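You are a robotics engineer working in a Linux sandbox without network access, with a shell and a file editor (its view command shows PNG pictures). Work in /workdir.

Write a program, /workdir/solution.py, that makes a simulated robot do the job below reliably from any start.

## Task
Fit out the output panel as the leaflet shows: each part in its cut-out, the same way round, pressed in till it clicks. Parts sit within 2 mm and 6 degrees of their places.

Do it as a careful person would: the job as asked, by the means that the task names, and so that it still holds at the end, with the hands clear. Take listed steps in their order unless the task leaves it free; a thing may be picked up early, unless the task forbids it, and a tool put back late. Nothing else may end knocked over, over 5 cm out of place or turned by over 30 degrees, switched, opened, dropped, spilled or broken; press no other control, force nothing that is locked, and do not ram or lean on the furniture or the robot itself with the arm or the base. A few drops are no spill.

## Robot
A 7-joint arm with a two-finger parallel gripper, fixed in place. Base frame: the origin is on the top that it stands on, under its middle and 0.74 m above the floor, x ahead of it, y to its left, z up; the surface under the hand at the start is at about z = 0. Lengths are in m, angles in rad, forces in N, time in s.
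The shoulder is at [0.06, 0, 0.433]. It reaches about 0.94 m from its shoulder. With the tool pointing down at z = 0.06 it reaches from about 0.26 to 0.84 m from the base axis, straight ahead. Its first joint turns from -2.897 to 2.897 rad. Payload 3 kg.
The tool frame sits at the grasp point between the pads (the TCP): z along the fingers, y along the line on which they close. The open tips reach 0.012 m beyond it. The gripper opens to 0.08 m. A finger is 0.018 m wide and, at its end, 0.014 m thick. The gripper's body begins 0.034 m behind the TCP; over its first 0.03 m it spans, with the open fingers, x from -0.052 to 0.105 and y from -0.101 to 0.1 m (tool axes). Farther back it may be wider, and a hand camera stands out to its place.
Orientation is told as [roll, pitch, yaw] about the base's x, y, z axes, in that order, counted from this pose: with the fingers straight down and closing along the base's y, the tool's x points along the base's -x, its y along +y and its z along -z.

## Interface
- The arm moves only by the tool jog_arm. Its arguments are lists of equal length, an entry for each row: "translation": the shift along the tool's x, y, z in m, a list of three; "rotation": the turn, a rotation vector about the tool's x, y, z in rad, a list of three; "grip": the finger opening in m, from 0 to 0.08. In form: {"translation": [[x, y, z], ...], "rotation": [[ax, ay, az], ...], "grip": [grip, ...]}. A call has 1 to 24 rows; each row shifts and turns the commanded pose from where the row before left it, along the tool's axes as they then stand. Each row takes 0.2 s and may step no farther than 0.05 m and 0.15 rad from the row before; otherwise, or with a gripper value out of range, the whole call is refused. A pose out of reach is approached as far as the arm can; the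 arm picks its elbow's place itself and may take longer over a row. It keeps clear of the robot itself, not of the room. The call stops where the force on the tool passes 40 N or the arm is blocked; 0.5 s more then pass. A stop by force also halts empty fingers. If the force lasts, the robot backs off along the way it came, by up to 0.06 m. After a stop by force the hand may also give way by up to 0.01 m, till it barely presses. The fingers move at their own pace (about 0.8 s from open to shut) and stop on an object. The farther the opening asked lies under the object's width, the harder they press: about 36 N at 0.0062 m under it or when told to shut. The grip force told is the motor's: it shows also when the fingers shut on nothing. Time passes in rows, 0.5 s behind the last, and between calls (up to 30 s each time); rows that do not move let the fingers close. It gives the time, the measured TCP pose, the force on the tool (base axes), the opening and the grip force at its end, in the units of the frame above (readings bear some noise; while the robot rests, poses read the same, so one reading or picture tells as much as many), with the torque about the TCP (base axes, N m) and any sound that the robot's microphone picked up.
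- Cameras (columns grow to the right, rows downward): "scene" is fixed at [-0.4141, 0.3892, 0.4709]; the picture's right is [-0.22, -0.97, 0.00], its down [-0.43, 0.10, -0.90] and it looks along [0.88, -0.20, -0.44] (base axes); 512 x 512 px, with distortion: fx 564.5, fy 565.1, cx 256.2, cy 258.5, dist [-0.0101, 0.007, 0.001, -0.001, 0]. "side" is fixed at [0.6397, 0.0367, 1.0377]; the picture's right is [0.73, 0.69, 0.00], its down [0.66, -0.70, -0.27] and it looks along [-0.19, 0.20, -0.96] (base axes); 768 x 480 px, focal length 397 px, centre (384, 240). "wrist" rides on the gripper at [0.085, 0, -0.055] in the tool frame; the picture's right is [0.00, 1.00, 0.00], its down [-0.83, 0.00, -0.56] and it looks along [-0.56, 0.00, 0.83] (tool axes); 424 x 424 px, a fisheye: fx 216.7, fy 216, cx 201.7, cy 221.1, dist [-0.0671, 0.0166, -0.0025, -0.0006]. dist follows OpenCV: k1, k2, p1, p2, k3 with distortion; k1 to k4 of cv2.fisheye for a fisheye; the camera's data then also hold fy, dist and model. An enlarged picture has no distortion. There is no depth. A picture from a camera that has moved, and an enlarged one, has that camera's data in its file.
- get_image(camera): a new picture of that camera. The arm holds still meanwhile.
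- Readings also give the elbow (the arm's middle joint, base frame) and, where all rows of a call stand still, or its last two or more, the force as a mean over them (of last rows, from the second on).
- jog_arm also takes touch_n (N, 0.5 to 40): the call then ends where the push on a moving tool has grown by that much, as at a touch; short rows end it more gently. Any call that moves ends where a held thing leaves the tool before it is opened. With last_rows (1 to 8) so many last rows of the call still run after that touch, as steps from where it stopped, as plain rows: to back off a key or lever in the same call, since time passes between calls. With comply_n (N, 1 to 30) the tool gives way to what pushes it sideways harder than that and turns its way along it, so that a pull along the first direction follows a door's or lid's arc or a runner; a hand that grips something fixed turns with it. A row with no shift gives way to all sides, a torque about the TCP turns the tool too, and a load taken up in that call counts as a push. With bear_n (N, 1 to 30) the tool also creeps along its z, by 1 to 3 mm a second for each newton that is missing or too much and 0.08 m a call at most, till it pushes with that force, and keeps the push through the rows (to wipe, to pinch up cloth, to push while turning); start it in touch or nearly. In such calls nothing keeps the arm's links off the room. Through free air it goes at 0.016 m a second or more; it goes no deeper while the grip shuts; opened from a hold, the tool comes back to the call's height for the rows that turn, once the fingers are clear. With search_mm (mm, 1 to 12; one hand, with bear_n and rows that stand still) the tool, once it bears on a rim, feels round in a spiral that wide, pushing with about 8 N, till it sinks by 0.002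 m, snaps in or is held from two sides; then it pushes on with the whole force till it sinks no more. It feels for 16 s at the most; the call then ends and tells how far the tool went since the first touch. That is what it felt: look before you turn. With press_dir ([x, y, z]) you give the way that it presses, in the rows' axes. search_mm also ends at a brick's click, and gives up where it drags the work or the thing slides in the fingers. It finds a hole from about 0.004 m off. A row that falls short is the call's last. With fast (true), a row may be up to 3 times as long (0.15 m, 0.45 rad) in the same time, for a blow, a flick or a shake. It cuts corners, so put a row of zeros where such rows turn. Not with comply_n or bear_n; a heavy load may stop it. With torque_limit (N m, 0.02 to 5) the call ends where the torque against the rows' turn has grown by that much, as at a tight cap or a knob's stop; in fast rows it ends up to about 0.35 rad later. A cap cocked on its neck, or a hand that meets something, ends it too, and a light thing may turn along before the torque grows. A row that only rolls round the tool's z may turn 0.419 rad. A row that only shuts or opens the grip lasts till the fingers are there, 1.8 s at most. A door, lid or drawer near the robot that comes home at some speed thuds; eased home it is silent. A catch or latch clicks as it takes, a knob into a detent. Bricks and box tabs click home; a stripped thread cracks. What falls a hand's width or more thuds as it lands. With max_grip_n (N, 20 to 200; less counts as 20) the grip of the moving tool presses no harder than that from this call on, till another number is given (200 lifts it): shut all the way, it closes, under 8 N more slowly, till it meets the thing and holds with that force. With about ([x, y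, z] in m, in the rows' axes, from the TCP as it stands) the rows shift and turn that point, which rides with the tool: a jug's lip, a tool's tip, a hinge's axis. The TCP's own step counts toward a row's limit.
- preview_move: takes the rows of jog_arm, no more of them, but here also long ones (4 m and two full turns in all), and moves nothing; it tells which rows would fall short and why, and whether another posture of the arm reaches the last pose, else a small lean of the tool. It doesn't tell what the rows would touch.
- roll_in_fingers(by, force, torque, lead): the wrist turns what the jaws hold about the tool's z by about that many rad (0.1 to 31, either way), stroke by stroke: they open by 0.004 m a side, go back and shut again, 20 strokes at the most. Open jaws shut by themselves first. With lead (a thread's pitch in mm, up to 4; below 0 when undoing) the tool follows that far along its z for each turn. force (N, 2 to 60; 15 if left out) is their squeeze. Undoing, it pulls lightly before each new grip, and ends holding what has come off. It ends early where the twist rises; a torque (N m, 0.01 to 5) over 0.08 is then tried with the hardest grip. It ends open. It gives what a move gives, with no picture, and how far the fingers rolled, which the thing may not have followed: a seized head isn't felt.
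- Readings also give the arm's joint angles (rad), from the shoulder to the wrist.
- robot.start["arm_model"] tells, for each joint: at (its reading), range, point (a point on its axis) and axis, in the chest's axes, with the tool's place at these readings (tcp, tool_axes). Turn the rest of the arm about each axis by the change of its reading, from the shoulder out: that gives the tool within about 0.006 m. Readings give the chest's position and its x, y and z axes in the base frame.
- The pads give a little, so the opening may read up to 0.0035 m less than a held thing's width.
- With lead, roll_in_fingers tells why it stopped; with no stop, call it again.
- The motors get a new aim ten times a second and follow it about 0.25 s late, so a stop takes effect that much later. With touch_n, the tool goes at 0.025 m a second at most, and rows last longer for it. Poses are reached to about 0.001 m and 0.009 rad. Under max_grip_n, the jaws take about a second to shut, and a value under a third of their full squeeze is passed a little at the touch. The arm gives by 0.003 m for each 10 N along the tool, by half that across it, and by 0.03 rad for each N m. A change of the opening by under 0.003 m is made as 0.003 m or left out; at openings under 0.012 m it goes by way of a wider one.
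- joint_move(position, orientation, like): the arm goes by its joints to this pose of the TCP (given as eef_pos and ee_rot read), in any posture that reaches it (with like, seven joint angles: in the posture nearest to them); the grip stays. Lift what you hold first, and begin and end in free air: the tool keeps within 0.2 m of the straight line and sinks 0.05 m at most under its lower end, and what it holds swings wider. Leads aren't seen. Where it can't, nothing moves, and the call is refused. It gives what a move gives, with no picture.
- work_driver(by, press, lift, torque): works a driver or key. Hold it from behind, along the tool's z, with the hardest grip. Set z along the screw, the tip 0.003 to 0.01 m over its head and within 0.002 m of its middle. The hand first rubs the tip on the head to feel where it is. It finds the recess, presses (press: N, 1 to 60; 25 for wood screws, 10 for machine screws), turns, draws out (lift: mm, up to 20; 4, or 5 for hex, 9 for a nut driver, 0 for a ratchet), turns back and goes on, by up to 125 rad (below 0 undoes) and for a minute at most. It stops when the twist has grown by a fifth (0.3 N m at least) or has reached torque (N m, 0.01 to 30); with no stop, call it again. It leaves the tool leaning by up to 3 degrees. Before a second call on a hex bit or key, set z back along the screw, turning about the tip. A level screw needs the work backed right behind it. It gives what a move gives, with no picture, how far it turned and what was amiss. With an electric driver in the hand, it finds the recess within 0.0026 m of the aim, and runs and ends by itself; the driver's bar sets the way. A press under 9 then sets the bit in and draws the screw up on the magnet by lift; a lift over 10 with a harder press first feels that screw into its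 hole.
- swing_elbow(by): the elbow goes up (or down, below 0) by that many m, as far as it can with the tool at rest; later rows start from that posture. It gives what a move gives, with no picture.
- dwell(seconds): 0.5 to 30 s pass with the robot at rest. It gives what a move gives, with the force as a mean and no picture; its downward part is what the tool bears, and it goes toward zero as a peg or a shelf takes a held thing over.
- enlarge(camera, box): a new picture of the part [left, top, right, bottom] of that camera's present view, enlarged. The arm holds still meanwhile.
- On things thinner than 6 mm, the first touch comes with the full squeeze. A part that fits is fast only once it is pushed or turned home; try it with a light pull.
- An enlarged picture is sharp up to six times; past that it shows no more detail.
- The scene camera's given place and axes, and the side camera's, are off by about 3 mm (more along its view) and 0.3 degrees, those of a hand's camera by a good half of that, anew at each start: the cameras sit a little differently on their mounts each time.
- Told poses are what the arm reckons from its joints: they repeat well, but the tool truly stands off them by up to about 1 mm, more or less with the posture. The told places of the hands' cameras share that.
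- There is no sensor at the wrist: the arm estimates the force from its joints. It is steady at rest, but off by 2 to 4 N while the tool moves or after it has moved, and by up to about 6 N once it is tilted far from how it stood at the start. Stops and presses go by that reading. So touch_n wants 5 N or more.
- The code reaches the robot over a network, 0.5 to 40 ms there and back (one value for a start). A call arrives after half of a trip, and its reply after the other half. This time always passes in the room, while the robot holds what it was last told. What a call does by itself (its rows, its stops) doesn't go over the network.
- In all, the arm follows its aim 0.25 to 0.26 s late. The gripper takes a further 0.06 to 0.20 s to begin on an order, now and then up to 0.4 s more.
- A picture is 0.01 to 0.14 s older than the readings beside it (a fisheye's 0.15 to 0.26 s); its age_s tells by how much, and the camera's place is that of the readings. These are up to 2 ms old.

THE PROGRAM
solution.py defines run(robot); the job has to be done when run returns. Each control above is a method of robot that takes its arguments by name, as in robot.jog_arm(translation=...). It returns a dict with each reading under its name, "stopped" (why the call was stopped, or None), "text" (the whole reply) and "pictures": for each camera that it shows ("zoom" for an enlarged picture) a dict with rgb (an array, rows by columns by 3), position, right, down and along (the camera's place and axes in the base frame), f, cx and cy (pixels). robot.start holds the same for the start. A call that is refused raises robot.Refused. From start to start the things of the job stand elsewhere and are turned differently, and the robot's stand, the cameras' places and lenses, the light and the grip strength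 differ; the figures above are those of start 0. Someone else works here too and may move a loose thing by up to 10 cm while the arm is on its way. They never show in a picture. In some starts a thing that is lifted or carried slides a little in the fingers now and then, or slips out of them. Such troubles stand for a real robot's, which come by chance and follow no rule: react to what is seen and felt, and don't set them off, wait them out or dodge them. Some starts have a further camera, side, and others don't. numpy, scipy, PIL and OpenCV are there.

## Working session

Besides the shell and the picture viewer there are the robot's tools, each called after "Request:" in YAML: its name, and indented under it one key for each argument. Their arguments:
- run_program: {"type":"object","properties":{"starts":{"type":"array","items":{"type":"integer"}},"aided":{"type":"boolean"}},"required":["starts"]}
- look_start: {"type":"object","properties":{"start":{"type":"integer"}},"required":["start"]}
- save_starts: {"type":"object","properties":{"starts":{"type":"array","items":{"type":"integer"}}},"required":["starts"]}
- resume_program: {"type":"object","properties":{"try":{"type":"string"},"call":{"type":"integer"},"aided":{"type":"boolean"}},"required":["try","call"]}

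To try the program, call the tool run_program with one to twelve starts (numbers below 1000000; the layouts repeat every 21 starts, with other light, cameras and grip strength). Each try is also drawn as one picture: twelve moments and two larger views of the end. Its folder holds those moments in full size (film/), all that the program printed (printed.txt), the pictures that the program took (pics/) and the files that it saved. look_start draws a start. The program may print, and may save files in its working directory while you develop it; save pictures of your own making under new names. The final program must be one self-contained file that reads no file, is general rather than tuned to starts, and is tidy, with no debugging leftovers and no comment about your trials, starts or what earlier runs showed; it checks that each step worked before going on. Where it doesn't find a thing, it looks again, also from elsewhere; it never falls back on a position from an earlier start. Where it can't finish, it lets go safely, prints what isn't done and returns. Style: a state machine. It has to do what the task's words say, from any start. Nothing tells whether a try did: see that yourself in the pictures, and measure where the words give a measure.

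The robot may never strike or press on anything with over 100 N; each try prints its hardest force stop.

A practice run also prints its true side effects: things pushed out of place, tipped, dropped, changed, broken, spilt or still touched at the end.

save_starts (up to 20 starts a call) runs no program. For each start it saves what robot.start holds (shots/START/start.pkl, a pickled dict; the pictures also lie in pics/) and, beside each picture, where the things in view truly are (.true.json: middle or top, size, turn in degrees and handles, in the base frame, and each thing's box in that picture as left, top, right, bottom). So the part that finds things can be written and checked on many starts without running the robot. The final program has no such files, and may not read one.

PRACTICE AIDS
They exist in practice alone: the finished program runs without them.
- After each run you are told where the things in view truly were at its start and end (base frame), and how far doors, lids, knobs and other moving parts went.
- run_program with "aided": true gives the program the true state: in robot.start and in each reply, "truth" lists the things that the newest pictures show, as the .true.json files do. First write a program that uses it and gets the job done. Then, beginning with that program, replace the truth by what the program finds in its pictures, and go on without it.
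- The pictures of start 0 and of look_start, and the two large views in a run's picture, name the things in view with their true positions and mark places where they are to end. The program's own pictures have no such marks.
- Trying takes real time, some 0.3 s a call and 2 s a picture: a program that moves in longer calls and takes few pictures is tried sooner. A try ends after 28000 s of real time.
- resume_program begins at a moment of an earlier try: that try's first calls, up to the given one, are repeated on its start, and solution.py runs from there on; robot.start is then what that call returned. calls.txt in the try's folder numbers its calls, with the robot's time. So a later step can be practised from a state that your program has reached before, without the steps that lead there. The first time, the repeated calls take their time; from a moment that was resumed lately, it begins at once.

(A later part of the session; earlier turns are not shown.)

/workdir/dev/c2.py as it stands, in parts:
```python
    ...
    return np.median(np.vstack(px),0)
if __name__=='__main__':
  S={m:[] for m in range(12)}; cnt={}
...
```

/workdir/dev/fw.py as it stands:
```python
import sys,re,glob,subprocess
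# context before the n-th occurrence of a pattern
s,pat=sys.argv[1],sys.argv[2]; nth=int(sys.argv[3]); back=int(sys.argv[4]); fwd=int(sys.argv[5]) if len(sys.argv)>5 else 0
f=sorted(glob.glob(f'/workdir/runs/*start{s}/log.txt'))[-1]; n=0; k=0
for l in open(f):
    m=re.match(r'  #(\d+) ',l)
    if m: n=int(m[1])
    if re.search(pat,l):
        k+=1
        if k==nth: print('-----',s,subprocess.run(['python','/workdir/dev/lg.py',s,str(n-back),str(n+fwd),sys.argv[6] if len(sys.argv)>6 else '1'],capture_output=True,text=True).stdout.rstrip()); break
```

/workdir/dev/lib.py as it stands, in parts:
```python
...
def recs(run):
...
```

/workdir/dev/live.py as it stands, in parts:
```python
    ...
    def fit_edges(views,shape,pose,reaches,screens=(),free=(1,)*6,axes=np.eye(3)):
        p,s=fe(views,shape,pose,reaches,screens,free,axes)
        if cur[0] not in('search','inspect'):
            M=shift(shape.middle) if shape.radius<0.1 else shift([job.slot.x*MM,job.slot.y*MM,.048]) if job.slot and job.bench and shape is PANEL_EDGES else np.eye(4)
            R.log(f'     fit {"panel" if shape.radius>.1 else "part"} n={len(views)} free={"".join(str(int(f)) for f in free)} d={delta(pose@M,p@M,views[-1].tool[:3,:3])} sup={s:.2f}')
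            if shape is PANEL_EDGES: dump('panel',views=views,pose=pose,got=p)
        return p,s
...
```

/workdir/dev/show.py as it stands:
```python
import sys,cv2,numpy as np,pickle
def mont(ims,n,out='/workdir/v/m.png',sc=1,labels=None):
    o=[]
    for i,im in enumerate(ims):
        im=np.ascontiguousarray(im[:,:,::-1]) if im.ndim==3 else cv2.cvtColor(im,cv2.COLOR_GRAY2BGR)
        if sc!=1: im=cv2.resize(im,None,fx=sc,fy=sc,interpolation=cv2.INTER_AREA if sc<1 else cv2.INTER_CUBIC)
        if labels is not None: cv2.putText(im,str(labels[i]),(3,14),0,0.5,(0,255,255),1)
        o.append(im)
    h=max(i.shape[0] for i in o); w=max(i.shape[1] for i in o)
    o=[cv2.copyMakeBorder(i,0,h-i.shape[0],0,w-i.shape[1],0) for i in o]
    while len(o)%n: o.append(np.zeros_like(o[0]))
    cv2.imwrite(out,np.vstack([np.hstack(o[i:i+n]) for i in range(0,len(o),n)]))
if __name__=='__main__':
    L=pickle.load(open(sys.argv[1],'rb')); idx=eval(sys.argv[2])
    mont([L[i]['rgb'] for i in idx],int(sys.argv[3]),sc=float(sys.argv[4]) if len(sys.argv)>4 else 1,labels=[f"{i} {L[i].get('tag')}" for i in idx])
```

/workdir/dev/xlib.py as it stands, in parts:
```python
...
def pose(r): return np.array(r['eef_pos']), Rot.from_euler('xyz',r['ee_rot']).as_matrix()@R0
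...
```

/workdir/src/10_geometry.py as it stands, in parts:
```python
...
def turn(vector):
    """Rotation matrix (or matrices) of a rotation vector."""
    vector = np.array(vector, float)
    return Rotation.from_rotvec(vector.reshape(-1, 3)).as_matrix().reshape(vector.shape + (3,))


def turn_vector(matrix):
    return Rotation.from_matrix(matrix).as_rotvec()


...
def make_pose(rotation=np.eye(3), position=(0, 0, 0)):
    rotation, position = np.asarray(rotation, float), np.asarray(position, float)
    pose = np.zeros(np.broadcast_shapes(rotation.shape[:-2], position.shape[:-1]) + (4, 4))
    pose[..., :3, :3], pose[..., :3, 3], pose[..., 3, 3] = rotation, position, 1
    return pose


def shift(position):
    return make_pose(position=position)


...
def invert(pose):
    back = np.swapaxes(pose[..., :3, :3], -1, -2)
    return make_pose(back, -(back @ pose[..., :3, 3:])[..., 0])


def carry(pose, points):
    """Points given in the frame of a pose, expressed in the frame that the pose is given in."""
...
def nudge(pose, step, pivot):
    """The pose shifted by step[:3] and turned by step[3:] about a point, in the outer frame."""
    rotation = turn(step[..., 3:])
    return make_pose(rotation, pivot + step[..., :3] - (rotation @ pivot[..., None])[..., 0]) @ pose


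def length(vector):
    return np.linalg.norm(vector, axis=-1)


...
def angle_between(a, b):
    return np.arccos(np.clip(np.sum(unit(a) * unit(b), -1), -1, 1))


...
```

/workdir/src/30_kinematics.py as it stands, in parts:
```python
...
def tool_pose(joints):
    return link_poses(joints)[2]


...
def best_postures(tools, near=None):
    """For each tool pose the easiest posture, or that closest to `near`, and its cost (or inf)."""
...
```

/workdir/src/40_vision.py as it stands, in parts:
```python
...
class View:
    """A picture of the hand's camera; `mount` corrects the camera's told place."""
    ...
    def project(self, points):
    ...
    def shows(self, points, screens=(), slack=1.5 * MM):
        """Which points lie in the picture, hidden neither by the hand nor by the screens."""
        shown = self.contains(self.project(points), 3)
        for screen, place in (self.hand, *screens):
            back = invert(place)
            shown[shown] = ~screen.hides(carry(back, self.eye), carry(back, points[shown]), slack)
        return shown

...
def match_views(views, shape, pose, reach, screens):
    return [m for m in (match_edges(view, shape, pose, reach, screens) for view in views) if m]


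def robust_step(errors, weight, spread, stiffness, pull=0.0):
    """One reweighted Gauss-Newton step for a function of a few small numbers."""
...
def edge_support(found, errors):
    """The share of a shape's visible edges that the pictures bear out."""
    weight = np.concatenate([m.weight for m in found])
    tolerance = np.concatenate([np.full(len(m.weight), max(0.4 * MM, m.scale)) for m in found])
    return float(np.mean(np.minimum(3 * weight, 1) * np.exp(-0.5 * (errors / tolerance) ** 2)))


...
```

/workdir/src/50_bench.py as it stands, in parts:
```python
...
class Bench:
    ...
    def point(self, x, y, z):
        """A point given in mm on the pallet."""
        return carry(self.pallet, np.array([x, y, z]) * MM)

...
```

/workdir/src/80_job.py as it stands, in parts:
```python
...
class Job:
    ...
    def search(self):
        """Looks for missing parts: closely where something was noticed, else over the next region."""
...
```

```bash
cd /workdir; sed -n 1,70p runs/015_start51/log.txt | cut -c1-200 | grep -v enlarge | head -60; cd dev; cat > t1.py <<'E'
from lib import *
for s in (43,51,55,56,57,58,59,60,61,62):
    for r in recs(s):
        if 'views' in r:
            v=r['views'][0]; m=invert(v.told)@v.pose; p=r['bench'].pallet
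            print(s,'mount',(m[:3,3]/MM).round(1),(turn_vector(m[:3,:3])/DEG).round(2),'pallet',(p[:3,3]/MM).round(1),(np.cross(Z,p[:3,2])/DEG).round(2)); break
E
python t1.py
```

```text
== rise real=0 #0 
  #1 jog_arm t=1.2 real=0+0.9 {'n': 1, 'g': 0.0} [0.4847, -0.01, 0.3806] F=[-1.3, 0.2, 0.2] op=0.0 
        line ok=True err=[-0.3  -0.2   0.6   0.11 -0.11 -0.  ]
== locate_pallet real=1 #1 
  #2 dwell t=2.2 real=1+0.6 {'seconds': 0.5} [0.4846, -0.01, 0.3805] F=[-1.3, 0.1, 0.3] op=0.0 {'mean force': [-1.14, 0.12, 0.34]}
  #3 get_image t=None real=2+0.5 {'camera': 'wrist'} None F=None op=None {'taken': ''}
     fit panel n=1 free=110001 d=[ 0.55  1.98 -0.   -0.    0.    0.04] sup=0.76
== locate_leaflet real=3 #3 
  #4 joint_move t=4.6 real=3+1.5 {} [0.4379, 0.3503, 0.4812] F=[-0.9, -0.8, -0.3] op=0.0 dq=0.02 q=[0.64, -0.17, 0.11, 2.14, -0.0, 1.1, 0.23] 
  #5 dwell t=5.6 real=4+0.6 {'seconds': 0.5} [0.4381, 0.3498, 0.481] F=[-1.1, 0.3, 0.2] op=0.0 {'mean force': [-0.97, 0.16, 0.22]}
  #8 joint_move t=10.0 real=6+2.7 {} [0.676, 0.3401, 0.4478] F=[-1.3, 1.8, 0.5] op=0.0 dq=0.10 q=[0.43, 0.78, 0.02, 0.84, 0.2, 1.77, -2.42] 
  #9 dwell t=11.0 real=9+0.6 {'seconds': 0.5} [0.6759, 0.3403, 0.4482] F=[-1.4, 1.2, 0.2] op=0.0 {'mean force': [-1.47, 1.16, 0.21]}
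     fit panel n=4 free=110001 d=[-7.21 -2.25  2.44  0.3   0.    0.87] sup=0.84
== measure_panel real=11 #11 
  #12 joint_move t=14.1 real=11+2.0 {} [0.5403, 0.1864, 0.1952] F=[0.7, 0.9, 0.4] op=0.0 dq=0.01 q=[0.41, 0.39, -0.06, 2.17, 0.15, 0.81, -2.9] 
  #13 dwell t=15.1 real=13+0.7 {'seconds': 0.5} [0.5403, 0.1864, 0.1951] F=[0.5, 1.1, 0.5] op=0.0 {'mean force': [0.62, 0.88, 0.54]}
  #16 joint_move t=19.9 real=15+3.2 {} [0.5173, 0.1898, 0.1985] F=[0.0, 0.0, -0.6] op=0.0 dq=0.01 q=[0.39, 0.28, 0.0, 2.4, 0.0, 0.48, 0.13] 
  #17 dwell t=20.9 real=18+0.9 {'seconds': 0.5} [0.5174, 0.1899, 0.1985] F=[-0.2, 0.0, -0.5] op=0.0 {'mean force': [0.02, -0.09, -0.56]}
  #20 joint_move t=24.9 real=20+2.6 {} [0.5247, 0.1256, 0.1844] F=[-0.8, 1.2, -0.6] op=0.0 dq=0.04 q=[-0.11, 0.33, 0.28, 2.38, 0.7, 0.62, -2.3] 
  #21 dwell t=25.9 real=22+0.6 {'seconds': 0.5} [0.5248, 0.1256, 0.1845] F=[-0.7, 0.9, -0.3] op=0.0 {'mean force': [-0.72, 1.02, -0.35]}
  #24 joint_move t=28.8 real=24+1.9 {} [0.5103, 0.2502, 0.1846] F=[-1.1, -0.4, -1.1] op=0.0 dq=0.02 q=[-0.13, 0.62, 0.78, 2.08, -0.91, 1.15, -3.48] 
  #25 dwell t=29.8 real=26+0.7 {'seconds': 0.5} [0.5101, 0.2502, 0.1846] F=[-1.3, -0.4, -0.9] op=0.0 {'mean force': [-1.24, -0.52, -1.01]}
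== choose real=28 #27 
== search real=28 #27 
  #28 joint_move t=32.8 real=28+2.0 {} [0.2858, 0.2198, 0.3213] F=[-0.2, -1.5, 0.1] op=0.0 dq=0.03 q=[0.79, -0.54, -0.02, 2.9, -0.01, 0.83, -3.15] 
  #29 dwell t=33.8 real=30+0.9 {'seconds': 0.5} [0.286, 0.2198, 0.3213] F=[-0.2, -1.2, 0.0] op=0.0 {'mean force': [-0.19, -1.27, -0.03]}
  #34 joint_move t=35.6 real=32+1.2 {} [0.3394, 0.1044, 0.2998] F=[-1.3, 1.2, 0.2] op=0.0 dq=0.01 q=[0.14, -0.47, 0.1, 2.89, 0.39, 0.92, -2.4] 
  #35 dwell t=36.6 real=33+0.7 {'seconds': 0.5} [0.3394, 0.1046, 0.2999] F=[-1.1, 1.4, 0.2] op=0.0 {'mean force': [-1.16, 1.41, 0.25]}
  #40 joint_move t=39.6 real=36+2.0 {} [0.0928, 0.3526, 0.2225] F=[-1.1, -0.2, 1.4] op=0.0 dq=0.06 q=[1.58, 0.18, 0.1, 2.47, -0.5, 1.18, -3.45] 
  #41 dwell t=40.7 real=38+0.9 {'seconds': 0.5} [0.0929, 0.3526, 0.2226] F=[-1.1, -0.2, 1.2] op=0.0 {'mean force': [-0.98, -0.2, 1.21]}
     found 12 views ['outlet(-278.5,112.3,27.7 t0)', 'outlet(-209.8,-116.8,28.2 t0)'] left [] 10.3s
== choose real=50 #45 
== search real=50 #45 
  #46 joint_move t=47.1 real=51+3.9 {} [0.3702, 0.3195, 0.3568] F=[-0.7, -0.8, -0.6] op=0.0 dq=0.01 q=[0.79, -0.2, 0.01, 2.5, 0.0, 0.85, -3.45] 
  #47 joint_move t=50.6 real=55+2.5 {} [0.816, 0.2009, 0.3209] F=[-2.8, 0.9, 1.1] op=0.0 dq=0.01 q=[0.26, 1.01, 0.01, 0.77, -0.01, 1.41, -3.14] 
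  #48 dwell t=51.6 real=57+0.6 {'seconds': 0.5} [0.8159, 0.2012, 0.3212] F=[-2.7, 0.9, 0.9] op=0.0 {'mean force': [-2.75, 0.87, 1.05]}
  #53 joint_move t=56.8 real=59+3.2 {} [0.67, 0.1312, 0.2995] F=[-0.5, -0.8, 0.4] op=0.0 dq=0.02 q=[0.08, 0.29, 0.13, 2.15, 0.16, 0.41, -0.47] 
  #54 dwell t=57.8 real=62+0.9 {'seconds': 0.5} [0.6699, 0.1313, 0.2995] F=[-0.5, -0.9, 0.3] op=0.0 {'mean force': [-0.48, -0.7, 0.32]}
43 mount [ 0.7 -1.   0.7] [0.07 0.03 0.  ] pallet [505.1 190.    0.2] [ 0.   -0.03  0.  ]
51 mount [ 0.3 -0.5  0.2] [0.   0.01 0.01] pallet [504.9 190.4   0.2] [ 0.   -0.03  0.  ]
55 mount [0.3 0.1 1.8] [ 0.03 -0.03 -0.04] pallet [ 239.2 -403.7    0.7] [ 0.02  0.   -0.  ]
56 mount [0.9 0.2 1.4] [-0.    0.04 -0.01] pallet [504.9 190.7   0.5] [ 0.01 -0.02  0.  ]
57 mount [ 1.8 -0.4  2.3] [0.02 0.07 0.  ] pallet [404.9 289.9   0.3] [ 0.    0.01 -0.  ]
58 mount [-0.5  0.6 -1.8] [-0.06 -0.02  0.01] pallet [421.2 -81.8  -0.2] [ 0.   -0.02  0.  ]
59 mount [ 0.3  0.1 -2.2] [-0.01  0.03  0.03] pallet [304.3 290.3  -0.4] [-0.01 -0.01  0.  ]
60 mount [-0.6 -1.   0.9] [ 0.1  -0.05 -0.06] pallet [504.9 139.8  -0.6] [-0.   -0.01  0.  ]
61 mount [ 1.3  0.2 -0.4] [-0.08  0.05  0.01] pallet [405.4 289.    0.7] [ 0.   -0.02  0.  ]
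62 mount [-0.4 -1.  -1.4] [ 0.13 -0.02 -0.01] pallet [404.8 289.7  -0.7] [-0.01  0.01  0.  ]
```

```bash
cd /workdir; ls runs/015_start51 runs/015_start51/pics | head -40; cat runs/015_start51/pics/$(ls runs/015_start51/pics | grep json | sed -n 8p); cat dev/rec.py
```

```text
runs/015_start51:
calls.txt
film
film.png
log.txt
pics
printed.txt
rec.pkl
solution.py

runs/015_start51/pics:
000_scene.json
000_scene.png
000_side.json
000_side.png
000_wrist.json
000_wrist.png
003_wrist.json
003_wrist.png
007_zoom.json
007_zoom.png
008_zoom.json
008_zoom.png
012_zoom.json
012_zoom.png
013_zoom.json
013_zoom.png
016_zoom.json
016_zoom.png
017_zoom.json
017_zoom.png
021_zoom.json
021_zoom.png
022_zoom.json
022_zoom.png
026_zoom.json
026_zoom.png
027_zoom.json
027_zoom.png
030_zoom.json
{"position": [0.7704, 0.3157, 0.4731], "right": [-0.2598, -0.9656, -0.0003], "down": [-0.5825, 0.1565, 0.7977], "along": [-0.7702, 0.2073, -0.6031], "f": 261.7, "cx": 246.6, "cy": 444.7, "age_s": 0.172}import pickle,time
class Rec:
    """Logs every call of the robot."""
    def __init__(s,robot):
        s.robot=robot; s.start=robot.start; s.Refused=robot.Refused; s.f=open('log.txt','w',buffering=1); s.t0=time.time(); s.n=0; s.truth=robot.start.get('truth')
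    def log(s,*a): print(*a,file=s.f)
    def __getattr__(s,name):
        def call(**kw):
            t=time.time(); s.n+=1
            short={k:v for k,v in kw.items() if k not in('translation','rotation','grip','like','position','orientation')}
            if 'grip' in kw: short['n']=len(kw['grip']); short['g']=round(kw['grip'][-1],4)
            try: r=getattr(s.robot,name)(**kw)
            except s.Refused as e: s.log(f'  #{s.n} {name} REFUSED {e}',kw); raise
            if r.get('truth'): s.truth=r['truth']
            ex={k:v for k,v in r.items() if k not in('text','pictures','truth','time_s','eef_pos','ee_rot','wrist_force','wrist_torque','opening','grasp_force','joint angles','elbow','chest position','chest axes',"joints allow a turn about the tool's z of") and v is not None}
            dq=f" dq={max(abs(a-b) for a,b in zip(kw['like'],r['joint angles'])):.2f} q={[round(x,2) for x in r['joint angles']]}" if 'like' in kw else ''
            if name not in('dwell','enlarge') or ex: s.log(f"  #{s.n} {name} t={r.get('time_s')} real={t-s.t0:.0f}+{time.time()-t:.1f} {short} {r.get('eef_pos')} F={r.get('wrist_force')} op={r.get('opening')}{dq}",ex or '')
            return r
        return call
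```

```bash
cd /workdir/dev; cat >> lib.py <<'E'
def pics(s,a=0,b=9999,opening=0.0):
    d=sorted(glob.glob(f'/workdir/runs/*start{s}'))[-1]; out=[]
    for f in sorted(glob.glob(d+'/pics/*_zoom.json'),key=lambda f:int(os.path.basename(f).split('_')[0])):
        n=int(os.path.basename(f).split('_')[0])
        if a<=n<=b:
            p=json.load(open(f)); p['rgb']=cv2.imread(f[:-4]+'png')[...,::-1].copy(); v=View(p,np.eye(4),opening); v.n=n; out.append(v)
    return out
def first_bench(s):
    for r in recs(s):
        if 'views' in r: v=r['views'][0]; return r['bench'],invert(v.told)@v.pose
E
cat > t2.py <<'E'
from lib import *
s=int(sys.argv[1]); b,m=first_bench(s)
V=pics(s,13,int(sys.argv[2]))
for v in V:
    v.pose=v.told@m
    vis=v.shows(carry(b.pallet,CUT_OUTS.samples)).mean()
    if vis<0.15: continue
    best=max((fit_edges([v],PANEL_EDGES,shift(dz*MM*Z)@b.pallet,(3,2,1.2,0.7,0.5),(),(1,1,1,0,0,1)) for dz in (-3,0,3)),key=lambda f:f[1])
    c=b.point(0,0,48); d=carry(best[0]@invert(b.pallet),c)-c
    print(v.n,f'vis {vis:.2f} dist {length(v.eye-c)/MM:.0f} slant {angle_between(c-v.eye,-Z)/DEG:.0f} f={v.focal[0]:.0f} d_cam',(d@v.pose[:3,:3]/MM).round(2),'d_world',(d/MM).round(2),f'sup {best[1]:.2f}')
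E
export OMP_NUM_THREADS=1 OPENBLAS_NUM_THREADS=1; python t2.py 51 150
```

```text
13 vis 1.00 dist 516 slant 35 f=262 d_cam [ 0.54  0.96 -0.85] d_world [-0.04 -0.55  1.28] sup 0.94
16 vis 0.48 dist 222 slant 36 f=838 d_cam [-0.11 -1.34  2.13] d_world [-0.7   0.11 -2.41] sup 1.00
17 vis 0.56 dist 222 slant 36 f=434 d_cam [-0.01 -1.68  1.51] d_world [-0.01  0.01 -2.26] sup 0.81
21 vis 0.44 dist 218 slant 19 f=475 d_cam [-0.   -1.25  2.09] d_world [ 0.1   0.02 -2.43] sup 0.96
22 vis 0.56 dist 218 slant 19 f=799 d_cam [-0.05 -1.71  2.46] d_world [-0.06 -0.07 -3.  ] sup 0.98
26 vis 0.44 dist 223 slant 49 f=698 d_cam [-0.03 -0.74  2.55] d_world [-0.46  1.83 -1.87] sup 0.98
27 vis 0.56 dist 223 slant 49 f=590 d_cam [ 0.31 -0.55  2.44] d_world [-0.78  1.74 -1.65] sup 0.98
30 vis 0.44 dist 217 slant 48 f=642 d_cam [ 1.26 -0.78  2.65] d_world [ 1.26 -1.95 -1.95] sup 0.94
31 vis 0.56 dist 217 slant 48 f=646 d_cam [ 1.19 -0.33  1.71] d_world [ 1.19 -1.34 -1.11] sup 0.96
38 vis 0.25 dist 371 slant 29 f=359 d_cam [ 0.67 -0.04  0.91] d_world [ 0.11 -0.83 -0.75] sup 0.97
43 vis 0.29 dist 332 slant 33 f=310 d_cam [ 1.65 -0.73  1.28] d_world [-1.56 -0.77 -1.36] sup 0.98
44 vis 0.16 dist 332 slant 33 f=585 d_cam [ 1.09 -1.54  2.5 ] d_world [-1.49 -0.05 -2.76] sup 0.99
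49 vis 0.15 dist 558 slant 74 f=289 d_cam [-0.2   0.62 -2.46] d_world [-1.74  1.46  1.15] sup 0.91
51 vis 1.00 dist 558 slant 74 f=558 d_cam [-1.65  1.16 -6.36] d_world [-5.37  3.03  2.55] sup 0.78
56 vis 0.23 dist 512 slant 51 f=733 d_cam [ 1.13 -1.88  3.08] d_world [-0.04 -1.18 -3.59] sup 0.88
57 vis 0.23 dist 512 slant 51 f=654 d_cam [ 1.76 -1.98 -2.68] d_world [ 3.54 -0.88  0.96] sup 0.91
63 vis 0.16 dist 309 slant 26 f=326 d_cam [-0.82  0.28  0.19] d_world [ 0.69 -0.54  0.1 ] sup 0.95
64 vis 0.17 dist 309 slant 26 f=532 d_cam [-0.24 -1.29  2.37] d_world [ 1.04  0.34 -2.48] sup 0.97
70 vis 0.15 dist 373 slant 42 f=654 d_cam [ 0.19 -0.32  2.66] d_world [ 1.11 -1.55 -1.89] sup 0.90
71 vis 0.38 dist 373 slant 42 f=319 d_cam [1.22 0.61 0.46] d_world [ 1.42 -0.03  0.19] sup 0.90
109 vis 0.48 dist 304 slant 24 f=326 d_cam [0.87 0.22 1.6 ] d_world [ 0.06 -1.65 -0.81] sup 0.96
114 vis 0.16 dist 392 slant 45 f=304 d_cam [ 4.7   0.77 -5.18] d_world [-0.79 -5.88  3.79] sup 0.92
115 vis 0.44 dist 392 slant 45 f=588 d_cam [ 1.99 -1.51  1.21] d_world [-1.42 -1.38 -1.94] sup 0.94
122 vis 0.94 dist 439 slant 69 f=499 d_cam [-1.22  0.8  -1.36] d_world [-1.63  0.38  1.09] sup 0.90
149 vis 0.35 dist 181 slant 44 f=425 d_cam [ 0.08 -2.86  1.18] d_world [-0.07 -1.71 -2.58] sup 0.76
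150 vis 0.34 dist 181 slant 44 f=516 d_cam [ 0.1  -0.64  2.74] d_world [-0.09  1.01 -2.62] sup 0.74
```

```bash
cd /workdir/dev; cat > t3.py <<'E'
from lib import *
import re
def calviews(s):
    d=sorted(glob.glob(f'/workdir/runs/*start{s}'))[-1]
    V=pics(s,0,45)
    b,m=first_bench(s); c=b.point(0,0,48)
    return [v for v in V if 0.19<length(v.eye-c)<0.30 and min(length(v.project(b.point(x,0,48))-v.size/2) for x in(-60,70))<120][:8],b,m
def cal(views,pallet,mount,shape,reaches,wt=0.02):
    support=0
    spreads = np.array([9 * MM, 9 * MM, 1 * MM, 0.002, 0.002, 0.1] + [2 * MM,2*MM,3.5*MM] + [0.004] * 3)
    for reach in np.array(reaches) * MM:
        for view in views: view.pose = view.told @ mount
        found = match_views(views, shape, pallet, reach, ())
        def stepped(step):
            return nudge(pallet, step[:6], pallet[:3, 3]), mount @ make_pose(turn(step[9:]), step[6:9])
        def errors(step):
            moved, remounted = stepped(step)
            for view in views: view.pose = view.told @ remounted
            return np.concatenate([m.errors(moved) for m in found])
        pull = np.r_[0, 0, pallet[2, 3], np.cross(Z, pallet[:3, 2]), mount[:3, 3], turn_vector(mount[:3, :3])]
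        step = robust_step(errors, wt * np.concatenate([m.weight for m in found]), reach * 0.5, 1 / spreads ** 2, pull)
        support = edge_support(found, errors(step))
        pallet, mount = stepped(step)
    return pallet, mount, support
def show(t,p,m,s): print('  ',t,'mount',(m[:3,3]/MM).round(1),(turn_vector(m[:3,:3])/DEG).round(2),'pallet',(p[:3,3]/MM).round(1),f'{s:.2f}')
if __name__=='__main__':
  for s in eval(sys.argv[1]):
    V,b,m=calviews(s); print(s,len(V)); 
    show('old',b.pallet,m,cal(V,b.pallet,m,CUT_OUTS,[.5])[2])
    p0=b.pallet.copy(); p0[2,3]=0
    for dz in(-3,0,3):
        show(dz,*cal(V,p0,shift([0,0,dz*MM]),PANEL_EDGES,[4,3,2,1.4,1,.7,.5]))
E
export OMP_NUM_THREADS=1 OPENBLAS_NUM_THREADS=1; python t3.py '[51,43,55,57,58,60]'
```

```text
51 8
   old mount [ 0.3 -0.5  0.2] [0.   0.01 0.01] pallet [504.9 190.4   0.2] 0.59
   -3 mount [ 0.4  0.8 -2.9] [-0.08  0.01 -0.01] pallet [504.8 190.4   1.1] 0.78
   0 mount [ 0.4  0.8 -2.9] [-0.08  0.01 -0.01] pallet [504.8 190.4   1.1] 0.78
   3 mount [ 0.4  0.8 -2.9] [-0.08  0.01 -0.01] pallet [504.8 190.4   1.1] 0.78
43 8
   old mount [ 0.7 -1.   0.7] [0.07 0.03 0.  ] pallet [505.1 190.    0.2] 0.94
   -3 mount [ 0.8 -1.3  1.2] [0.07 0.02 0.03] pallet [505.1 190.    0.1] 0.96
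   0 mount [ 0.8 -1.3  1.2] [0.07 0.02 0.03] pallet [505.1 190.    0.1] 0.96
   3 mount [ 0.8 -1.3  1.2] [0.07 0.02 0.03] pallet [505.1 190.    0.1] 0.96
55 8
   old mount [0.3 0.1 1.8] [ 0.03 -0.03 -0.04] pallet [ 239.2 -403.7    0.7] 0.85
   -3 mount [0.4 0.1 2.4] [ 0.12 -0.03 -0.03] pallet [ 239.1 -403.8    0.8] 0.83
   0 mount [0.4 0.1 2.4] [ 0.12 -0.03 -0.03] pallet [ 239.1 -403.8    0.8] 0.83
   3 mount [0.4 0.1 2.4] [ 0.12 -0.03 -0.03] pallet [ 239.1 -403.8    0.8] 0.83
57 8
   old mount [ 1.8 -0.4  2.3] [0.02 0.07 0.  ] pallet [404.9 289.9   0.3] 0.91
   -3 mount [ 2.1 -0.5  3.1] [ 0.02  0.01 -0.  ] pallet [404.9 289.9   0.4] 0.90
   0 mount [ 2.1 -0.5  3.1] [ 0.02  0.01 -0.  ] pallet [404.9 289.9   0.4] 0.90
   3 mount [ 2.1 -0.5  3.1] [ 0.02  0.01 -0.  ] pallet [404.9 289.9   0.4] 0.90
58 8
   old mount [-0.5  0.6 -1.8] [-0.06 -0.02  0.01] pallet [421.2 -81.8  -0.2] 0.90
   -3 mount [-0.6  0.8 -2.1] [-0.08 -0.01  0.03] pallet [421.3 -81.9   0.2] 0.89
   0 mount [-0.6  0.8 -2.1] [-0.08 -0.01  0.03] pallet [421.3 -81.9   0.2] 0.89
   3 mount [-0.6  0.8 -2.1] [-0.08 -0.01  0.03] pallet [421.3 -81.9   0.2] 0.89
60 8
   old mount [-0.6 -1.   0.9] [ 0.1  -0.05 -0.06] pallet [504.9 139.8  -0.6] 0.88
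   -3 mount [-0.4 -1.3  1.8] [ 0.11 -0.07 -0.14] pallet [504.7 139.8  -0.8] 0.93
   0 mount [-0.4 -1.3  1.8] [ 0.11 -0.07 -0.14] pallet [504.7 139.8  -0.8] 0.93
   3 mount [-0.4 -1.3  1.8] [ 0.11 -0.07 -0.14] pallet [504.7 139.8  -0.8] 0.93
```

```bash
cd /workdir; python dev/fw.py 51 '== press' 2 12 50 1 | cut -c1-220
```

```text
----- 51 
     panel n=1 free=111001 d=[-6.09 -0.91 2.97 0. 0. -0.2 ] sup=0.95
     phand [-0.27 -0.22 0.41 0.1 0.05 0.08] sup=0.84
     panel n=1 free=111001 d=[ 2.24 1.52 -0.95 0. 0. -0.15] sup=0.69
     phand [ 0.17 0.2 -0.1 -0.12 -0.01 -0.03] sup=0.83
     panel n=1 free=111001 d=[ 2.97 1.96 -1.39 0. 0. -0.12] sup=0.72
== insert #344 outlet(-29.3,-3.2,66.0 t0)
   #346 jog T12 F=[-1.9, 0.5, 1.5] op=0.0452 TOUCH r9   False err=[ 0.36 0.84 8.98 -0.25 -0.11 -0.12]
== press #348 outlet(-29.3,-3.2,66.0 t0)
   #351 jog T10 F=[-1.0, 0.3, -0.1] op=0.0 stopped in row 4: the force on the tool passed its limit at 40 N (the    False err=[-0.96 -0.49 20.29 0.17 0.48 0.09]
   #353 jog T10 F=[-0.4, 0.6, 0.5] op=0.0 TOUCH r3   False err=[ 0.34 0.11 19.99 -0.05 -0.03 0.09]
   #355 jog T10 F=[0.6, -0.3, 2.2] op=0.0 stopped in row 3: the force on the tool passed its limit at 40 N (the    False err=[-0.36 -0.09 19.89 0. -0.03 0.09]
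     part n=1 free=110001 d=[ 1.99 2.23 0.02 0. 0. -0.39] sup=0.44 sits_right mains outlet False
== inspect #359 outlet(-32.0,-2.0,38.0 t0)
     found 3 views [] left [array([-8., -7., 63.])] 0.5s
     found 4 views [] left [array([-20.,  -4.,  75.])] 0.6s
     LOSE
== search #380 outlet(-32.0,-2.0,38.0 t0)
     found 12 views ['lamp(141.0,-139.3,8.0 t85)', 'switch(102.2,-85.3,26.1 t79)'] left [array([-18., -21.,  72.]), array([-16.,   8.,  75.]), array([-33.,  14.,  70.])] 3.4s
== search #398 outlet(-32.0,-2.0,38.0 t0)
```

```bash
cd /workdir; python dev/fw.py 55 '== let_go' 1 45 5 1 | cut -c1-250;  python dev/fw.py 60 '== let_go' 1 45 5 1 | cut -c1-250
```

```text
----- 55 
     part n=1 free=110001 d=[ 0.77 0.49 -0.11 -0. -0. -0.01] sup=0.93 sits_right mains outlet True
== inspect #105 outlet(-216.7,-118.0,29.7 t1)
     found 3 views ['outlet(-215.1,-117.4,28.3 t0)'] left [] 0.6s
     move F0 w=46 open=58 at=[ 1. -0. 32.] tw=0 tilt 8->8 lean 0 to [-32.  -2.  34.] cost 3.0+1.5 lane=[ 0. -0.  1.]
     part n=1 free=110000 d=[ 0.84 -0.1 -0.12 -0. 0. 0. ] sup=0.90 still_there True 2053/2236
     part n=1 free=110000 d=[ 0.13 0.38 -0.02 -0. 0. 0. ] sup=0.91
     part n=2 free=111000 d=[-0.15 0.2 0.28 -0. 0. 0. ] sup=0.88 still_there True 1496/2054
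   #124 jog  F=[0.9, -0.9, 2.3] op=0.0451  
== carry_over #125 outlet(-214.5,-117.7,28.1 t0)
     phand [-0.13 0.1 0.12 -0.25 0.1 0.17] sup=0.95
  #128 joint_move REFUSED it found no way there; nothing moved {'position': [0.2372610091546995, -0.37258349461266577, 0.1266201261243147], 'orientation': [4.797723613891858e-05, -0.14004567409612667,
  #129 joint_move REFUSED it found no way there; nothing moved {'position': [0.23726100915469928, -0.3725834946126655, 0.16662012612431473], 'orientation': [4.7977236139251644e-05, -0.1400456740961271
  #130 joint_move REFUSED it found no way there; nothing moved {'position': [0.23726100915469953, -0.3725834946126661, 0.22662012612431556], 'orientation': [4.797723613747529e-05, -0.1400456740961249,
     phand [-0.01 0. 0.01 -0.02 0. -0.01] sup=0.95
  #133 joint_move REFUSED it found no way there; nothing moved {'position': [0.2372610091546995, -0.37258349461266577, 0.1266201261243147], 'orientation': [4.797723613891858e-05, -0.14004567409612667,
  #134 joint_move REFUSED it found no way there; nothing moved {'position': [0.23726100915469928, -0.3725834946126655, 0.16662012612431473], 'orientation': [4.7977236139251644e-05, -0.1400456740961271
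  #135 joint_move REFUSED it found no way there; nothing moved {'position': [0.23726100915469953, -0.3725834946126661, 0.22662012612431556], 'orientation': [4.797723613747529e-05, -0.1400456740961249,
     phand [ 0. -0. -0. 0.01 -0. -0. ] sup=0.95
  #138 joint_move REFUSED it found no way there; nothing moved {'position': [0.2372610091546995, -0.37258349461266577, 0.1266201261243147], 'orientation': [4.797723613891858e-05, -0.14004567409612667,
  #139 joint_move REFUSED it found no way there; nothing moved {'position': [0.23726100915469928, -0.3725834946126655, 0.16662012612431473], 'orientation': [4.7977236139251644e-05, -0.1400456740961271
  #140 joint_move REFUSED it found no way there; nothing moved {'position': [0.23726100915469953, -0.3725834946126661, 0.22662012612431556], 'orientation': [4.797723613747529e-05, -0.1400456740961249,
     phand [-0.01 -0. 0. 0.01 -0.01 0.01] sup=0.95
  #143 joint_move REFUSED it found no way there; nothing moved {'position': [0.2372610091546995, -0.37258349461266577, 0.1266201261243147], 'orientation': [4.797723613891858e-05, -0.14004567409612667,
  #144 joint_move REFUSED it found no way there; nothing moved {'position': [0.23726100915469928, -0.3725834946126655, 0.16662012612431473], 'orientation': [4.7977236139251644e-05, -0.1400456740961271
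  #145 joint_move REFUSED it found no way there; nothing moved {'position': [0.23726100915469953, -0.3725834946126661, 0.22662012612431556], 'orientation': [4.797723613747529e-05, -0.1400456740961249,
     phand [ 0.01 -0. -0. 0. 0.01 -0. ] sup=0.95
  #148 joint_move REFUSED it found no way there; nothing moved {'position': [0.2372610091546995, -0.37258349461266577, 0.1266201261243147], 'orientation': [4.797723613891858e-05, -0.14004567409612667,
  #149 joint_move REFUSED it found no way there; nothing moved {'position': [0.23726100915469928, -0.3725834946126655, 0.16662012612431473], 'orientation': [4.7977236139251644e-05, -0.1400456740961271
  #150 joint_move REFUSED it found no way there; nothing moved {'position': [0.23726100915469953, -0.3725834946126661, 0.22662012612431556], 'orientation': [4.797723613747529e-05, -0.1400456740961249,
== let_go #150 outlet(-214.1,-117.5,88.2 t0)
   #151 jog T6 F=[0.2, 1.4, 1.5] op=0.0451 TOUCH r22   False err=[-0.4 -0.6 47.4 0.15 0.06 -0.04]
TRAIL outF0 outF0 LET_GO real=184 calls=153 fitted=1
----- 60 
     found 3 views ['module(2.0,-235.1,15.0 t180)'] left [] 0.4s
     move T180 w=17 open=34 at=[13. -0.  5.] tw=0 tilt 55->35 lean 90 to [  15. -235.   18.] cost 1.6+11.0 lane=[ 0. -0.  1.]
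     part n=1 free=110000 d=[-0.01 -0.09 -0.02 0. -0. 0. ] sup=0.92 still_there True 568/815
     part n=1 free=110000 d=[-0.05 -0.15 -0.07 0. -0. 0. ] sup=0.87
     part n=2 free=111000 d=[-0.37 -0.05 0.19 0. -0. 0. ] sup=0.88 still_there True 506/815
   #261 jog  F=[0.6, -0.7, -0.1] op=0.0163  
== carry_over #262 module(2.1,-235.1,14.6 t180)
     phand [ 0.16 -0.3 0.31 0.18 0.33 0.78] sup=0.80
  #265 joint_move REFUSED it found no way there; nothing moved {'position': [0.5148259679752254, -0.09515061404197209, 0.09022309517610022], 'orientation': [-1.2207745925252311e-09, -0.610865238198015
  #267 joint_move REFUSED it found no way there; nothing moved {'position': [0.5148259679752254, -0.09515061404197209, 0.09022309517610022], 'orientation': [-1.2207745925252311e-09, -0.610865238198015
  #268 joint_move REFUSED it found no way there; nothing moved {'position': [0.5148259679752253, -0.09515061404197211, 0.1302230951761003], 'orientation': [-1.2207745925252311e-09, -0.6108652381980157
     phand [ 0.17 -0.19 -0.04 -0. 0.12 0.03] sup=0.81
  #271 joint_move REFUSED it found no way there; nothing moved {'position': [0.5148259679752254, -0.09515061404197209, 0.09022309517610022], 'orientation': [-1.2207745925252311e-09, -0.610865238198015
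  #273 joint_move REFUSED it found no way there; nothing moved {'position': [0.5148259679752254, -0.09515061404197209, 0.09022309517610022], 'orientation': [-1.2207745925252311e-09, -0.610865238198015
  #274 joint_move REFUSED it found no way there; nothing moved {'position': [0.5148259679752253, -0.09515061404197211, 0.1302230951761003], 'orientation': [-1.2207745925252311e-09, -0.6108652381980157
     phand [-0.28 0.54 0.14 -1.21 1.39 -2.15] sup=0.83
  #277 joint_move REFUSED it found no way there; nothing moved {'position': [0.5148259679752254, -0.09515061404197209, 0.09022309517610022], 'orientation': [-1.2207745925252311e-09, -0.610865238198015
  #279 joint_move REFUSED it found no way there; nothing moved {'position': [0.5148259679752254, -0.09515061404197209, 0.09022309517610022], 'orientation': [-1.2207745925252311e-09, -0.610865238198015
  #280 joint_move REFUSED it found no way there; nothing moved {'position': [0.5148259679752253, -0.09515061404197211, 0.1302230951761003], 'orientation': [-1.2207745925252311e-09, -0.6108652381980157
     phand [-0.15 0.1 1.1 0.21 2.25 -0.17] sup=0.82
  #283 joint_move REFUSED it found no way there; nothing moved {'position': [0.5171312631489521, -0.0935145661068716, 0.09058898647327884], 'orientation': [0.038182652883836266, -0.6826983407476871, 3
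  #285 joint_move REFUSED it found no way there; nothing moved {'position': [0.5171312631489521, -0.0935145661068716, 0.09058898647327884], 'orientation': [0.038182652883836266, -0.6826983407476871, 3
  #286 joint_move REFUSED it found no way there; nothing moved {'position': [0.5171312631489519, -0.09351456610687159, 0.1305889864732788], 'orientation': [0.038182652883836266, -0.6826983407476871, 3
     phand [ 0.16 0.2 -0.54 -0.05 -1.17 -0.01] sup=0.83
  #289 joint_move REFUSED it found no way there; nothing moved {'position': [0.5171312631489521, -0.0935145661068716, 0.09058898647327884], 'orientation': [0.038182652883836266, -0.6826983407476871, 3
  #291 joint_move REFUSED it found no way there; nothing moved {'position': [0.5171312631489521, -0.0935145661068716, 0.09058898647327884], 'orientation': [0.038182652883836266, -0.6826983407476871, 3
== let_go #293 module(2.3,-234.3,234.7 t177)
   #294 jog T6 F=[-1.1, -1.0, 0.4] op=0.0163 TOUCH r23   False err=[ 0.1 0.4 29.2 0. 0. 0. ]
TRAIL outF0 outF0 metT32 metF1 modT180 modT180 LET_GO real=420 calls=296 fitted=3
```

```bash
cd /workdir; python - <<'E'
import re,glob,numpy as np
np.set_printoptions(suppress=True,precision=2,linewidth=170)
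for f in sorted(glob.glob('runs/01[345]*/log.txt')):
    q=None; seen=set(); ok=0
    for l in open(f):
        m=re.search(r' q=(\[[^]]*\])',l)
        if m: q=eval(m[1]); ok+=1
        if 'REFUSED' in l:
            d=eval(l[l.index('{'):]); k=tuple(np.round(d.get('like',[0]),1))
            if k in seen: continue
            seen.add(k); print(f[5:16],l.split()[0],l[l.index('REFUSED')+8:l.index('{')][:25],'from',np.array(q),'to',np.array(d.get('like',0)),np.array(d['position']),np.array(d['orientation']))
    print(f,ok)
E
```

```text
runs/013_start4/log.txt 87
runs/014_start42/log.txt 129
runs/014_start44/log.txt 163
runs/014_start45/log.txt 143
runs/014_start47/log.txt 120
runs/014_start48/log.txt 87
runs/014_start49/log.txt 124
runs/014_start50/log.txt 108
runs/014_start52/log.txt 108
runs/014_start53/log.txt 115
014_start54 #275 it found no way there; no from [ 0.31  0.62  0.07  2.33 -1.46  0.9  -0.25] to [ 0.02  0.63  0.15  2.15  0.28  0.91 -2.82] [0.48 0.12 0.09] [-0.   -0.61  2.75]
runs/014_start54/log.txt 152
runs/015_start43/log.txt 102
runs/015_start51/log.txt 182
015_start55 #128 it found no way there; no from [-1.49  0.41 -0.18  2.82 -2.06 -0.13 -0.78] to [-1.17  0.36  0.04  2.56  0.14  0.35 -2.83] [ 0.24 -0.37  0.13] [ 0.   -0.14  1.57]
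015_start55 #129 it found no way there; no from [-1.49  0.41 -0.18  2.82 -2.06 -0.13 -0.78] to [-1.13  0.23 -0.    2.59  0.14  0.45 -2.83] [ 0.24 -0.37  0.17] [ 0.   -0.14  1.57]
015_start55 #130 it found no way there; no from [-1.49  0.41 -0.18  2.82 -2.06 -0.13 -0.78] to [-0.77  0.06 -0.36  2.6   0.14  0.62 -2.82] [ 0.24 -0.37  0.23] [ 0.   -0.14  1.57]
runs/015_start55/log.txt 24
runs/015_start56/log.txt 92
runs/015_start57/log.txt 106
runs/015_start58/log.txt 94
runs/015_start59/log.txt 88
015_start60 #265 it found no way there; no from [ 0.27  0.7  -0.17  2.21 -1.1   0.94 -0.33] to [-0.21  0.71  0.04  1.98 -0.14  1.06 -3.21] [ 0.51 -0.1   0.09] [-0.   -0.61 -3.14]
015_start60 #268 it found no way there; no from [ 0.27  0.58 -0.18  2.27 -1.08  0.98 -0.39] to [-0.22  0.61  0.05  2.02 -0.14  1.12 -3.21] [ 0.51 -0.1   0.13] [-0.   -0.61 -3.14]
015_start60 #283 it found no way there; no from [ 0.28  0.36 -0.17  2.35 -1.03  1.07 -0.51] to [-0.22  0.75  0.05  1.91 -0.14  1.17 -3.14] [ 0.52 -0.09  0.09] [ 0.04 -0.68  3.06]
015_start60 #286 it found no way there; no from [ 0.28  0.26 -0.17  2.37 -1.01  1.13 -0.57] to [-0.22  0.66  0.06  1.94 -0.14  1.23 -3.15] [ 0.52 -0.09  0.13] [ 0.04 -0.68  3.06]
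runs/015_start60/log.txt 52
runs/015_start61/log.txt 106
runs/015_start62/log.txt 91
```

```bash
cd /workdir/dev; cat > t4.py <<'E'
from lib import *
import re
rows=[]
for f in sorted(glob.glob('../runs/01[345]*/log.txt')):
    q=None; seen=set(); pos=None
    for l in open(f):
        if not l.startswith('  #'): continue
        m=re.search(r' q=(\[[^]]*\])',l); ref='REFUSED' in l
        if (m or ref) and q is not None:
            to=np.array(eval(m[1]) if m else eval(l[l.index('{'):])['like'])
            fr=best_postures(make_pose(tool_pose(q)[:3,:3],pos)[None],q)[0][0]
            P=tool_pose(np.linspace(fr,to,21)); w=turn_vector(P[0,:3,:3].T@P[-1,:3,:3])
            dev=max(length(turn_vector((P[0,:3,:3]@turn(w*t)).T@p[:3,:3])) for t,p in zip(np.linspace(0,1,21),P))
            tilt=angle_between(P[:,:3,2],-Z); path=P[:,:3,3]
            upv=np.einsum('nij,j->ni',P[:,:3,:3],P[0,2,:3]); tip=angle_between(upv,Z)
            rows.append((ref,op>0.01,dev/DEG,length(w)/DEG,(tilt.max()-max(tilt[0],tilt[-1]))/DEG,length(path-np.linspace(path[0],path[-1],21)).max()/MM,(min(path[0,2],path[-1,2])-path[:,2].min())/MM,length(path[0]-path[-1])/MM,path[:,2].min()/MM,(tip.max()-tip[-1])/DEG,abs(to-fr).max(),fr[4],fr[5]))
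        if m: q=np.array(eval(m[1]))
        mm=re.search(r'(\[[^]]*\]) F=.* op=(\S+)',l)
        if mm: pos=np.array(eval(mm[1])); op=float(mm[2])
R=np.array(rows); np.set_printoptions(precision=1)
print('ref open dev turn tilt+ bulge sag dist zmin tip dq q5 q6')
print(np.unique(R[R[:,0]>0].round(1),axis=0)); ok=R[R[:,0]==0]; print(len(ok))
for c in (2,6): print(ok[np.argsort(-ok[:,c])[:12]])
print(ok[(ok[:,10]>2)&(ok[:,8]<140)][:30])
E
python t4.py
```

```text
ref open dev turn tilt+ bulge sag dist zmin tip dq q5 q6
[[  1.    1.   13.   22.5   0.   64.9   8.3 216.6  99.2  12.6   2.2  -2.1  -0.2]
 [  1.    1.   15.6  22.5   1.1  75.2   3.8 223.7 103.7  15.3   2.2  -2.1  -0.2]
 [  1.    1.   21.6 123.9   0.   10.2   0.  194.7  90.6   0.    2.5  -1.    1.2]
 [  1.    1.   21.7  22.5   7.1  99.5   1.5 246.5 106.   21.3   2.2  -2.1  -0.2]
 [  1.    1.   21.9 124.    0.   12.6   0.  155.1  90.6   0.    2.6  -1.    1.1]
 [  1.    1.   21.9 124.    0.   12.6   0.  155.2  90.6   0.    2.6  -1.    1.1]
 [  1.    1.   22.  124.    0.   14.4   0.  115.4  90.2   0.    2.7  -1.    1.1]
 [  1.    1.   22.1 124.    0.   15.1   0.  115.5 130.6   0.    2.6  -1.    1.1]
 [  1.    1.   22.2 124.    0.   16.5   0.   75.9 130.2   0.    2.7  -1.    1.1]
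 [  1.    1.   22.4 123.4   0.   15.5   0.  115.2  90.6   0.    2.6  -1.    1.1]
 [  1.    1.   22.6 124.    0.   16.9   0.   76.   90.2   0.    2.8  -1.    1. ]
 [  1.    1.   22.7 124.    0.   16.8   0.   76.2  90.2   0.    2.8  -1.    1. ]
 [  1.    1.   22.9 124.    0.   18.2   0.   37.8 130.2   0.    2.8  -1.    1. ]
 [  1.    1.   22.9 124.3   0.   17.8   0.   37.9  90.2   0.    2.8  -1.1   1. ]
 [  1.    1.   22.9 124.3   0.   17.8   0.   38.3  90.2   0.    2.8  -1.1   1. ]
 [  1.    1.   23.1 124.3   0.   18.5   4.1  14.5 121.8   0.    2.8  -1.1   1. ]
 [  1.    1.   23.2 123.9   0.   18.3   3.9  14.6  80.9   0.    2.9  -1.1   0.9]
 [  1.    1.   27.9  92.7   0.   43.    4.8  56.2  77.5   0.    2.6  -1.4   0.9]]
2252
[[  0.    1.  180.  122.6   0.    6.6   0.   39.4 101.9   0.    3.4   1.3   0. ]
 [  0.    1.  180.  179.7   0.    1.    0.   57.2 214.5   0.5   3.1   0.    0.7]
 [  0.    0.  180.  149.9   0.    0.3   0.   42.6 119.2   0.7   3.7   0.    1.1]
 [  0.    0.  180.  134.9   0.    1.    0.   43.  130.6   0.5   4.2   0.5   0. ]
 [  0.    1.  180.  126.8   0.   13.7   0.4  41.7  98.    0.    4.2   0.    0.5]
 [  0.    1.  180.  124.6   0.   24.3   8.7  45.3  81.2   0.    4.4   0.    0.7]
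 [  0.    1.  180.  129.7   0.   17.8   0.  231.7 102.3   0.    3.4  -0.    0.1]
 [  0.    1.  180.  121.5   0.   24.3   0.   33.9 104.    0.    2.9   1.3  -0. ]
 [  0.    0.  180.  120.1   0.    0.7   0.   45.4 127.9   1.    4.3   0.    0.4]
 [  0.    1.  180.  153.9   0.    0.3   0.   33.4 104.9   0.    3.6   0.    0.6]
 [  0.    1.  180.  124.1   0.   24.3   9.5  43.1  83.1   0.    4.4  -0.    0.7]
 [  0.    1.  180.  123.9   0.   23.2   7.6  46.4  81.3   0.    4.4  -0.    0.7]]
[[  0.    0.    2.3  90.    2.2  35.8  32.7 167.7 266.1   2.    1.    0.3   1.6]
 [  0.    1.    9.2  90.4   0.   70.7  32.3  73.2  81.5   0.    0.8   0.8   1.2]
 [  0.    0.    2.  105.2   0.   86.4  31.2 391.8  78.2   0.    1.9   0.   -0.3]
 [  0.    1.   23.6  71.3   0.   89.2  30.5  41.2  44.    0.    3.1  -0.    0.2]
 [  0.    1.    8.1 118.3   0.   44.8  30.4  84.6  53.6   0.    2.   -0.3   0.3]
 [  0.    1.   18.4  83.8   0.   75.4  30.4 384.2  70.7   0.    1.5  -0.    0.9]
 [  0.    1.    5.8 105.6   0.   48.2  30.1 245.6  50.4   0.    2.1  -0.6   0.1]
 [  0.    0.   49.6 165.2   0.   49.3  29.3 411.  195.1  31.8   4.   -0.3   1.3]
 [  0.    1.  179.3 176.4   0.   55.5  29.1  46.1  46.7   0.    3.6   0.3   0.2]
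 [  0.    1.   22.1 112.9   0.   78.1  28.5  45.2  47.1   0.    3.6   0.3   0.2]
 [  0.    1.   20.5  90.    0.   83.7  28.3 145.9  79.6   0.    2.    2.1   0. ]
 [  0.    1.  176.7  99.9   0.   64.7  28.2 119.6  48.   14.7   3.4   1.3   0.8]]
[[  0.    0.   14.  150.4   0.   74.4   0.  373.3 132.2   8.7   2.3   0.4   0.4]
 [  0.    0.    0.4 119.8   0.1   4.2   0.   42.2 130.7   0.    2.7   1.5   0. ]
 [  0.    1.  179.9 172.1   0.   17.    0.   50.5 104.8   1.3   2.4   0.7   0.3]
 [  0.    1.    1.5  23.2   1.1  32.3   0.  136.4 106.1   0.5   2.    2.    0. ]
 [  0.    0.    1.6 119.7   0.6   6.9   1.9  39.9 128.3   1.4   2.4   1.8  -0.1]
 [  0.    1.  180.  150.5   0.   16.5   0.   48.  107.1   2.7   2.5   0.4   0.3]
 [  0.    1.    3.4   0.7   3.1  32.1   0.6 223.8 105.7   2.7   2.1   2.1   0.1]
 [  0.    0.    4.3 135.2   0.   15.3   5.3  19.1 112.1   0.    2.3   0.    1.1]
 [  0.    1.  179.9 160.1   0.   61.2  12.6 437.1  66.3  16.7   3.1  -0.    0.5]
 [  0.    1.    0.3 120.    0.    0.9   0.   43.6 115.5   0.3   2.1  -0.    0.1]
 [  0.    1.    3.7 107.7   0.   12.1   0.   88.8  72.8   0.    2.5  -0.7   0.3]
 [  0.    1.   14.9 120.8   0.   85.6  25.6  68.1  47.7   0.    2.6  -1.3   0.2]
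 [  0.    1.    0.5 119.9   0.    0.8   0.   37.6 112.8   0.2   2.1  -0.    0.1]
 [  0.    1.    1.1 157.7   0.4   8.5   0.   35.2  90.    0.    2.3  -0.5   0.3]
 [  0.    0.    0.4 120.3   0.    0.6   0.   41.7 123.1   0.2   2.2  -0.    0.6]
 [  0.    1.    0.3 119.8   0.    0.3   0.   38.3 117.    0.    2.   -0.    0.2]
 [  0.    1.    0.5 120.1   0.    0.5   0.1  40.4 116.5   0.3   2.2  -0.    0.1]
 [  0.    1.  180.  143.1   0.    0.4   0.   32.8  92.5   0.1   3.8  -0.    0.1]
 [  0.    0.    0.2 120.1   0.    1.6   0.1  41.9 132.6   0.    2.1  -0.    0.7]
 [  0.    0.  179.9 120.    0.    1.5   0.   43.5 132.7   0.6   4.2  -0.    0.9]
 [  0.    1.    0.5 119.9   0.    0.9   0.   46.7 109.9   0.3   2.2   0.    0.5]
 [  0.    1.  179.6  59.6   0.    9.8   0.   37.1  79.9   0.    4.9  -0.3   0.6]
 [  0.    1.    0.8 119.5   0.    0.6   0.   39.5 107.    0.3   2.2   0.    0.1]
 [  0.    1.   22.2 123.1   0.   33.5   4.5  38.3  72.2   0.    3.1  -0.7   0.3]
 [  0.    1.   31.6  96.5   0.7  52.6   1.  195.2  74.2   0.    2.4  -1.5   0.9]
 [  0.    1.    0.3 120.4   0.    0.6   0.   39.  132.8   0.    2.1   0.    0.6]
 [  0.    1.    0.5 120.4   0.    0.7   0.   41.3 130.5   0.2   2.1  -0.    0.5]
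 [  0.    0.    0.4 120.5   0.    0.7   0.   39.7 123.    0.3   2.1  -0.    0.4]
 [  0.    1.  179.6 135.9   0.    6.8   0.   50.3  90.4   0.    3.7  -0.3   0.5]
 [  0.    1.    0.2 175.7   0.2   2.9   0.   41.  113.5   0.    2.9  -0.2   0.7]]
```

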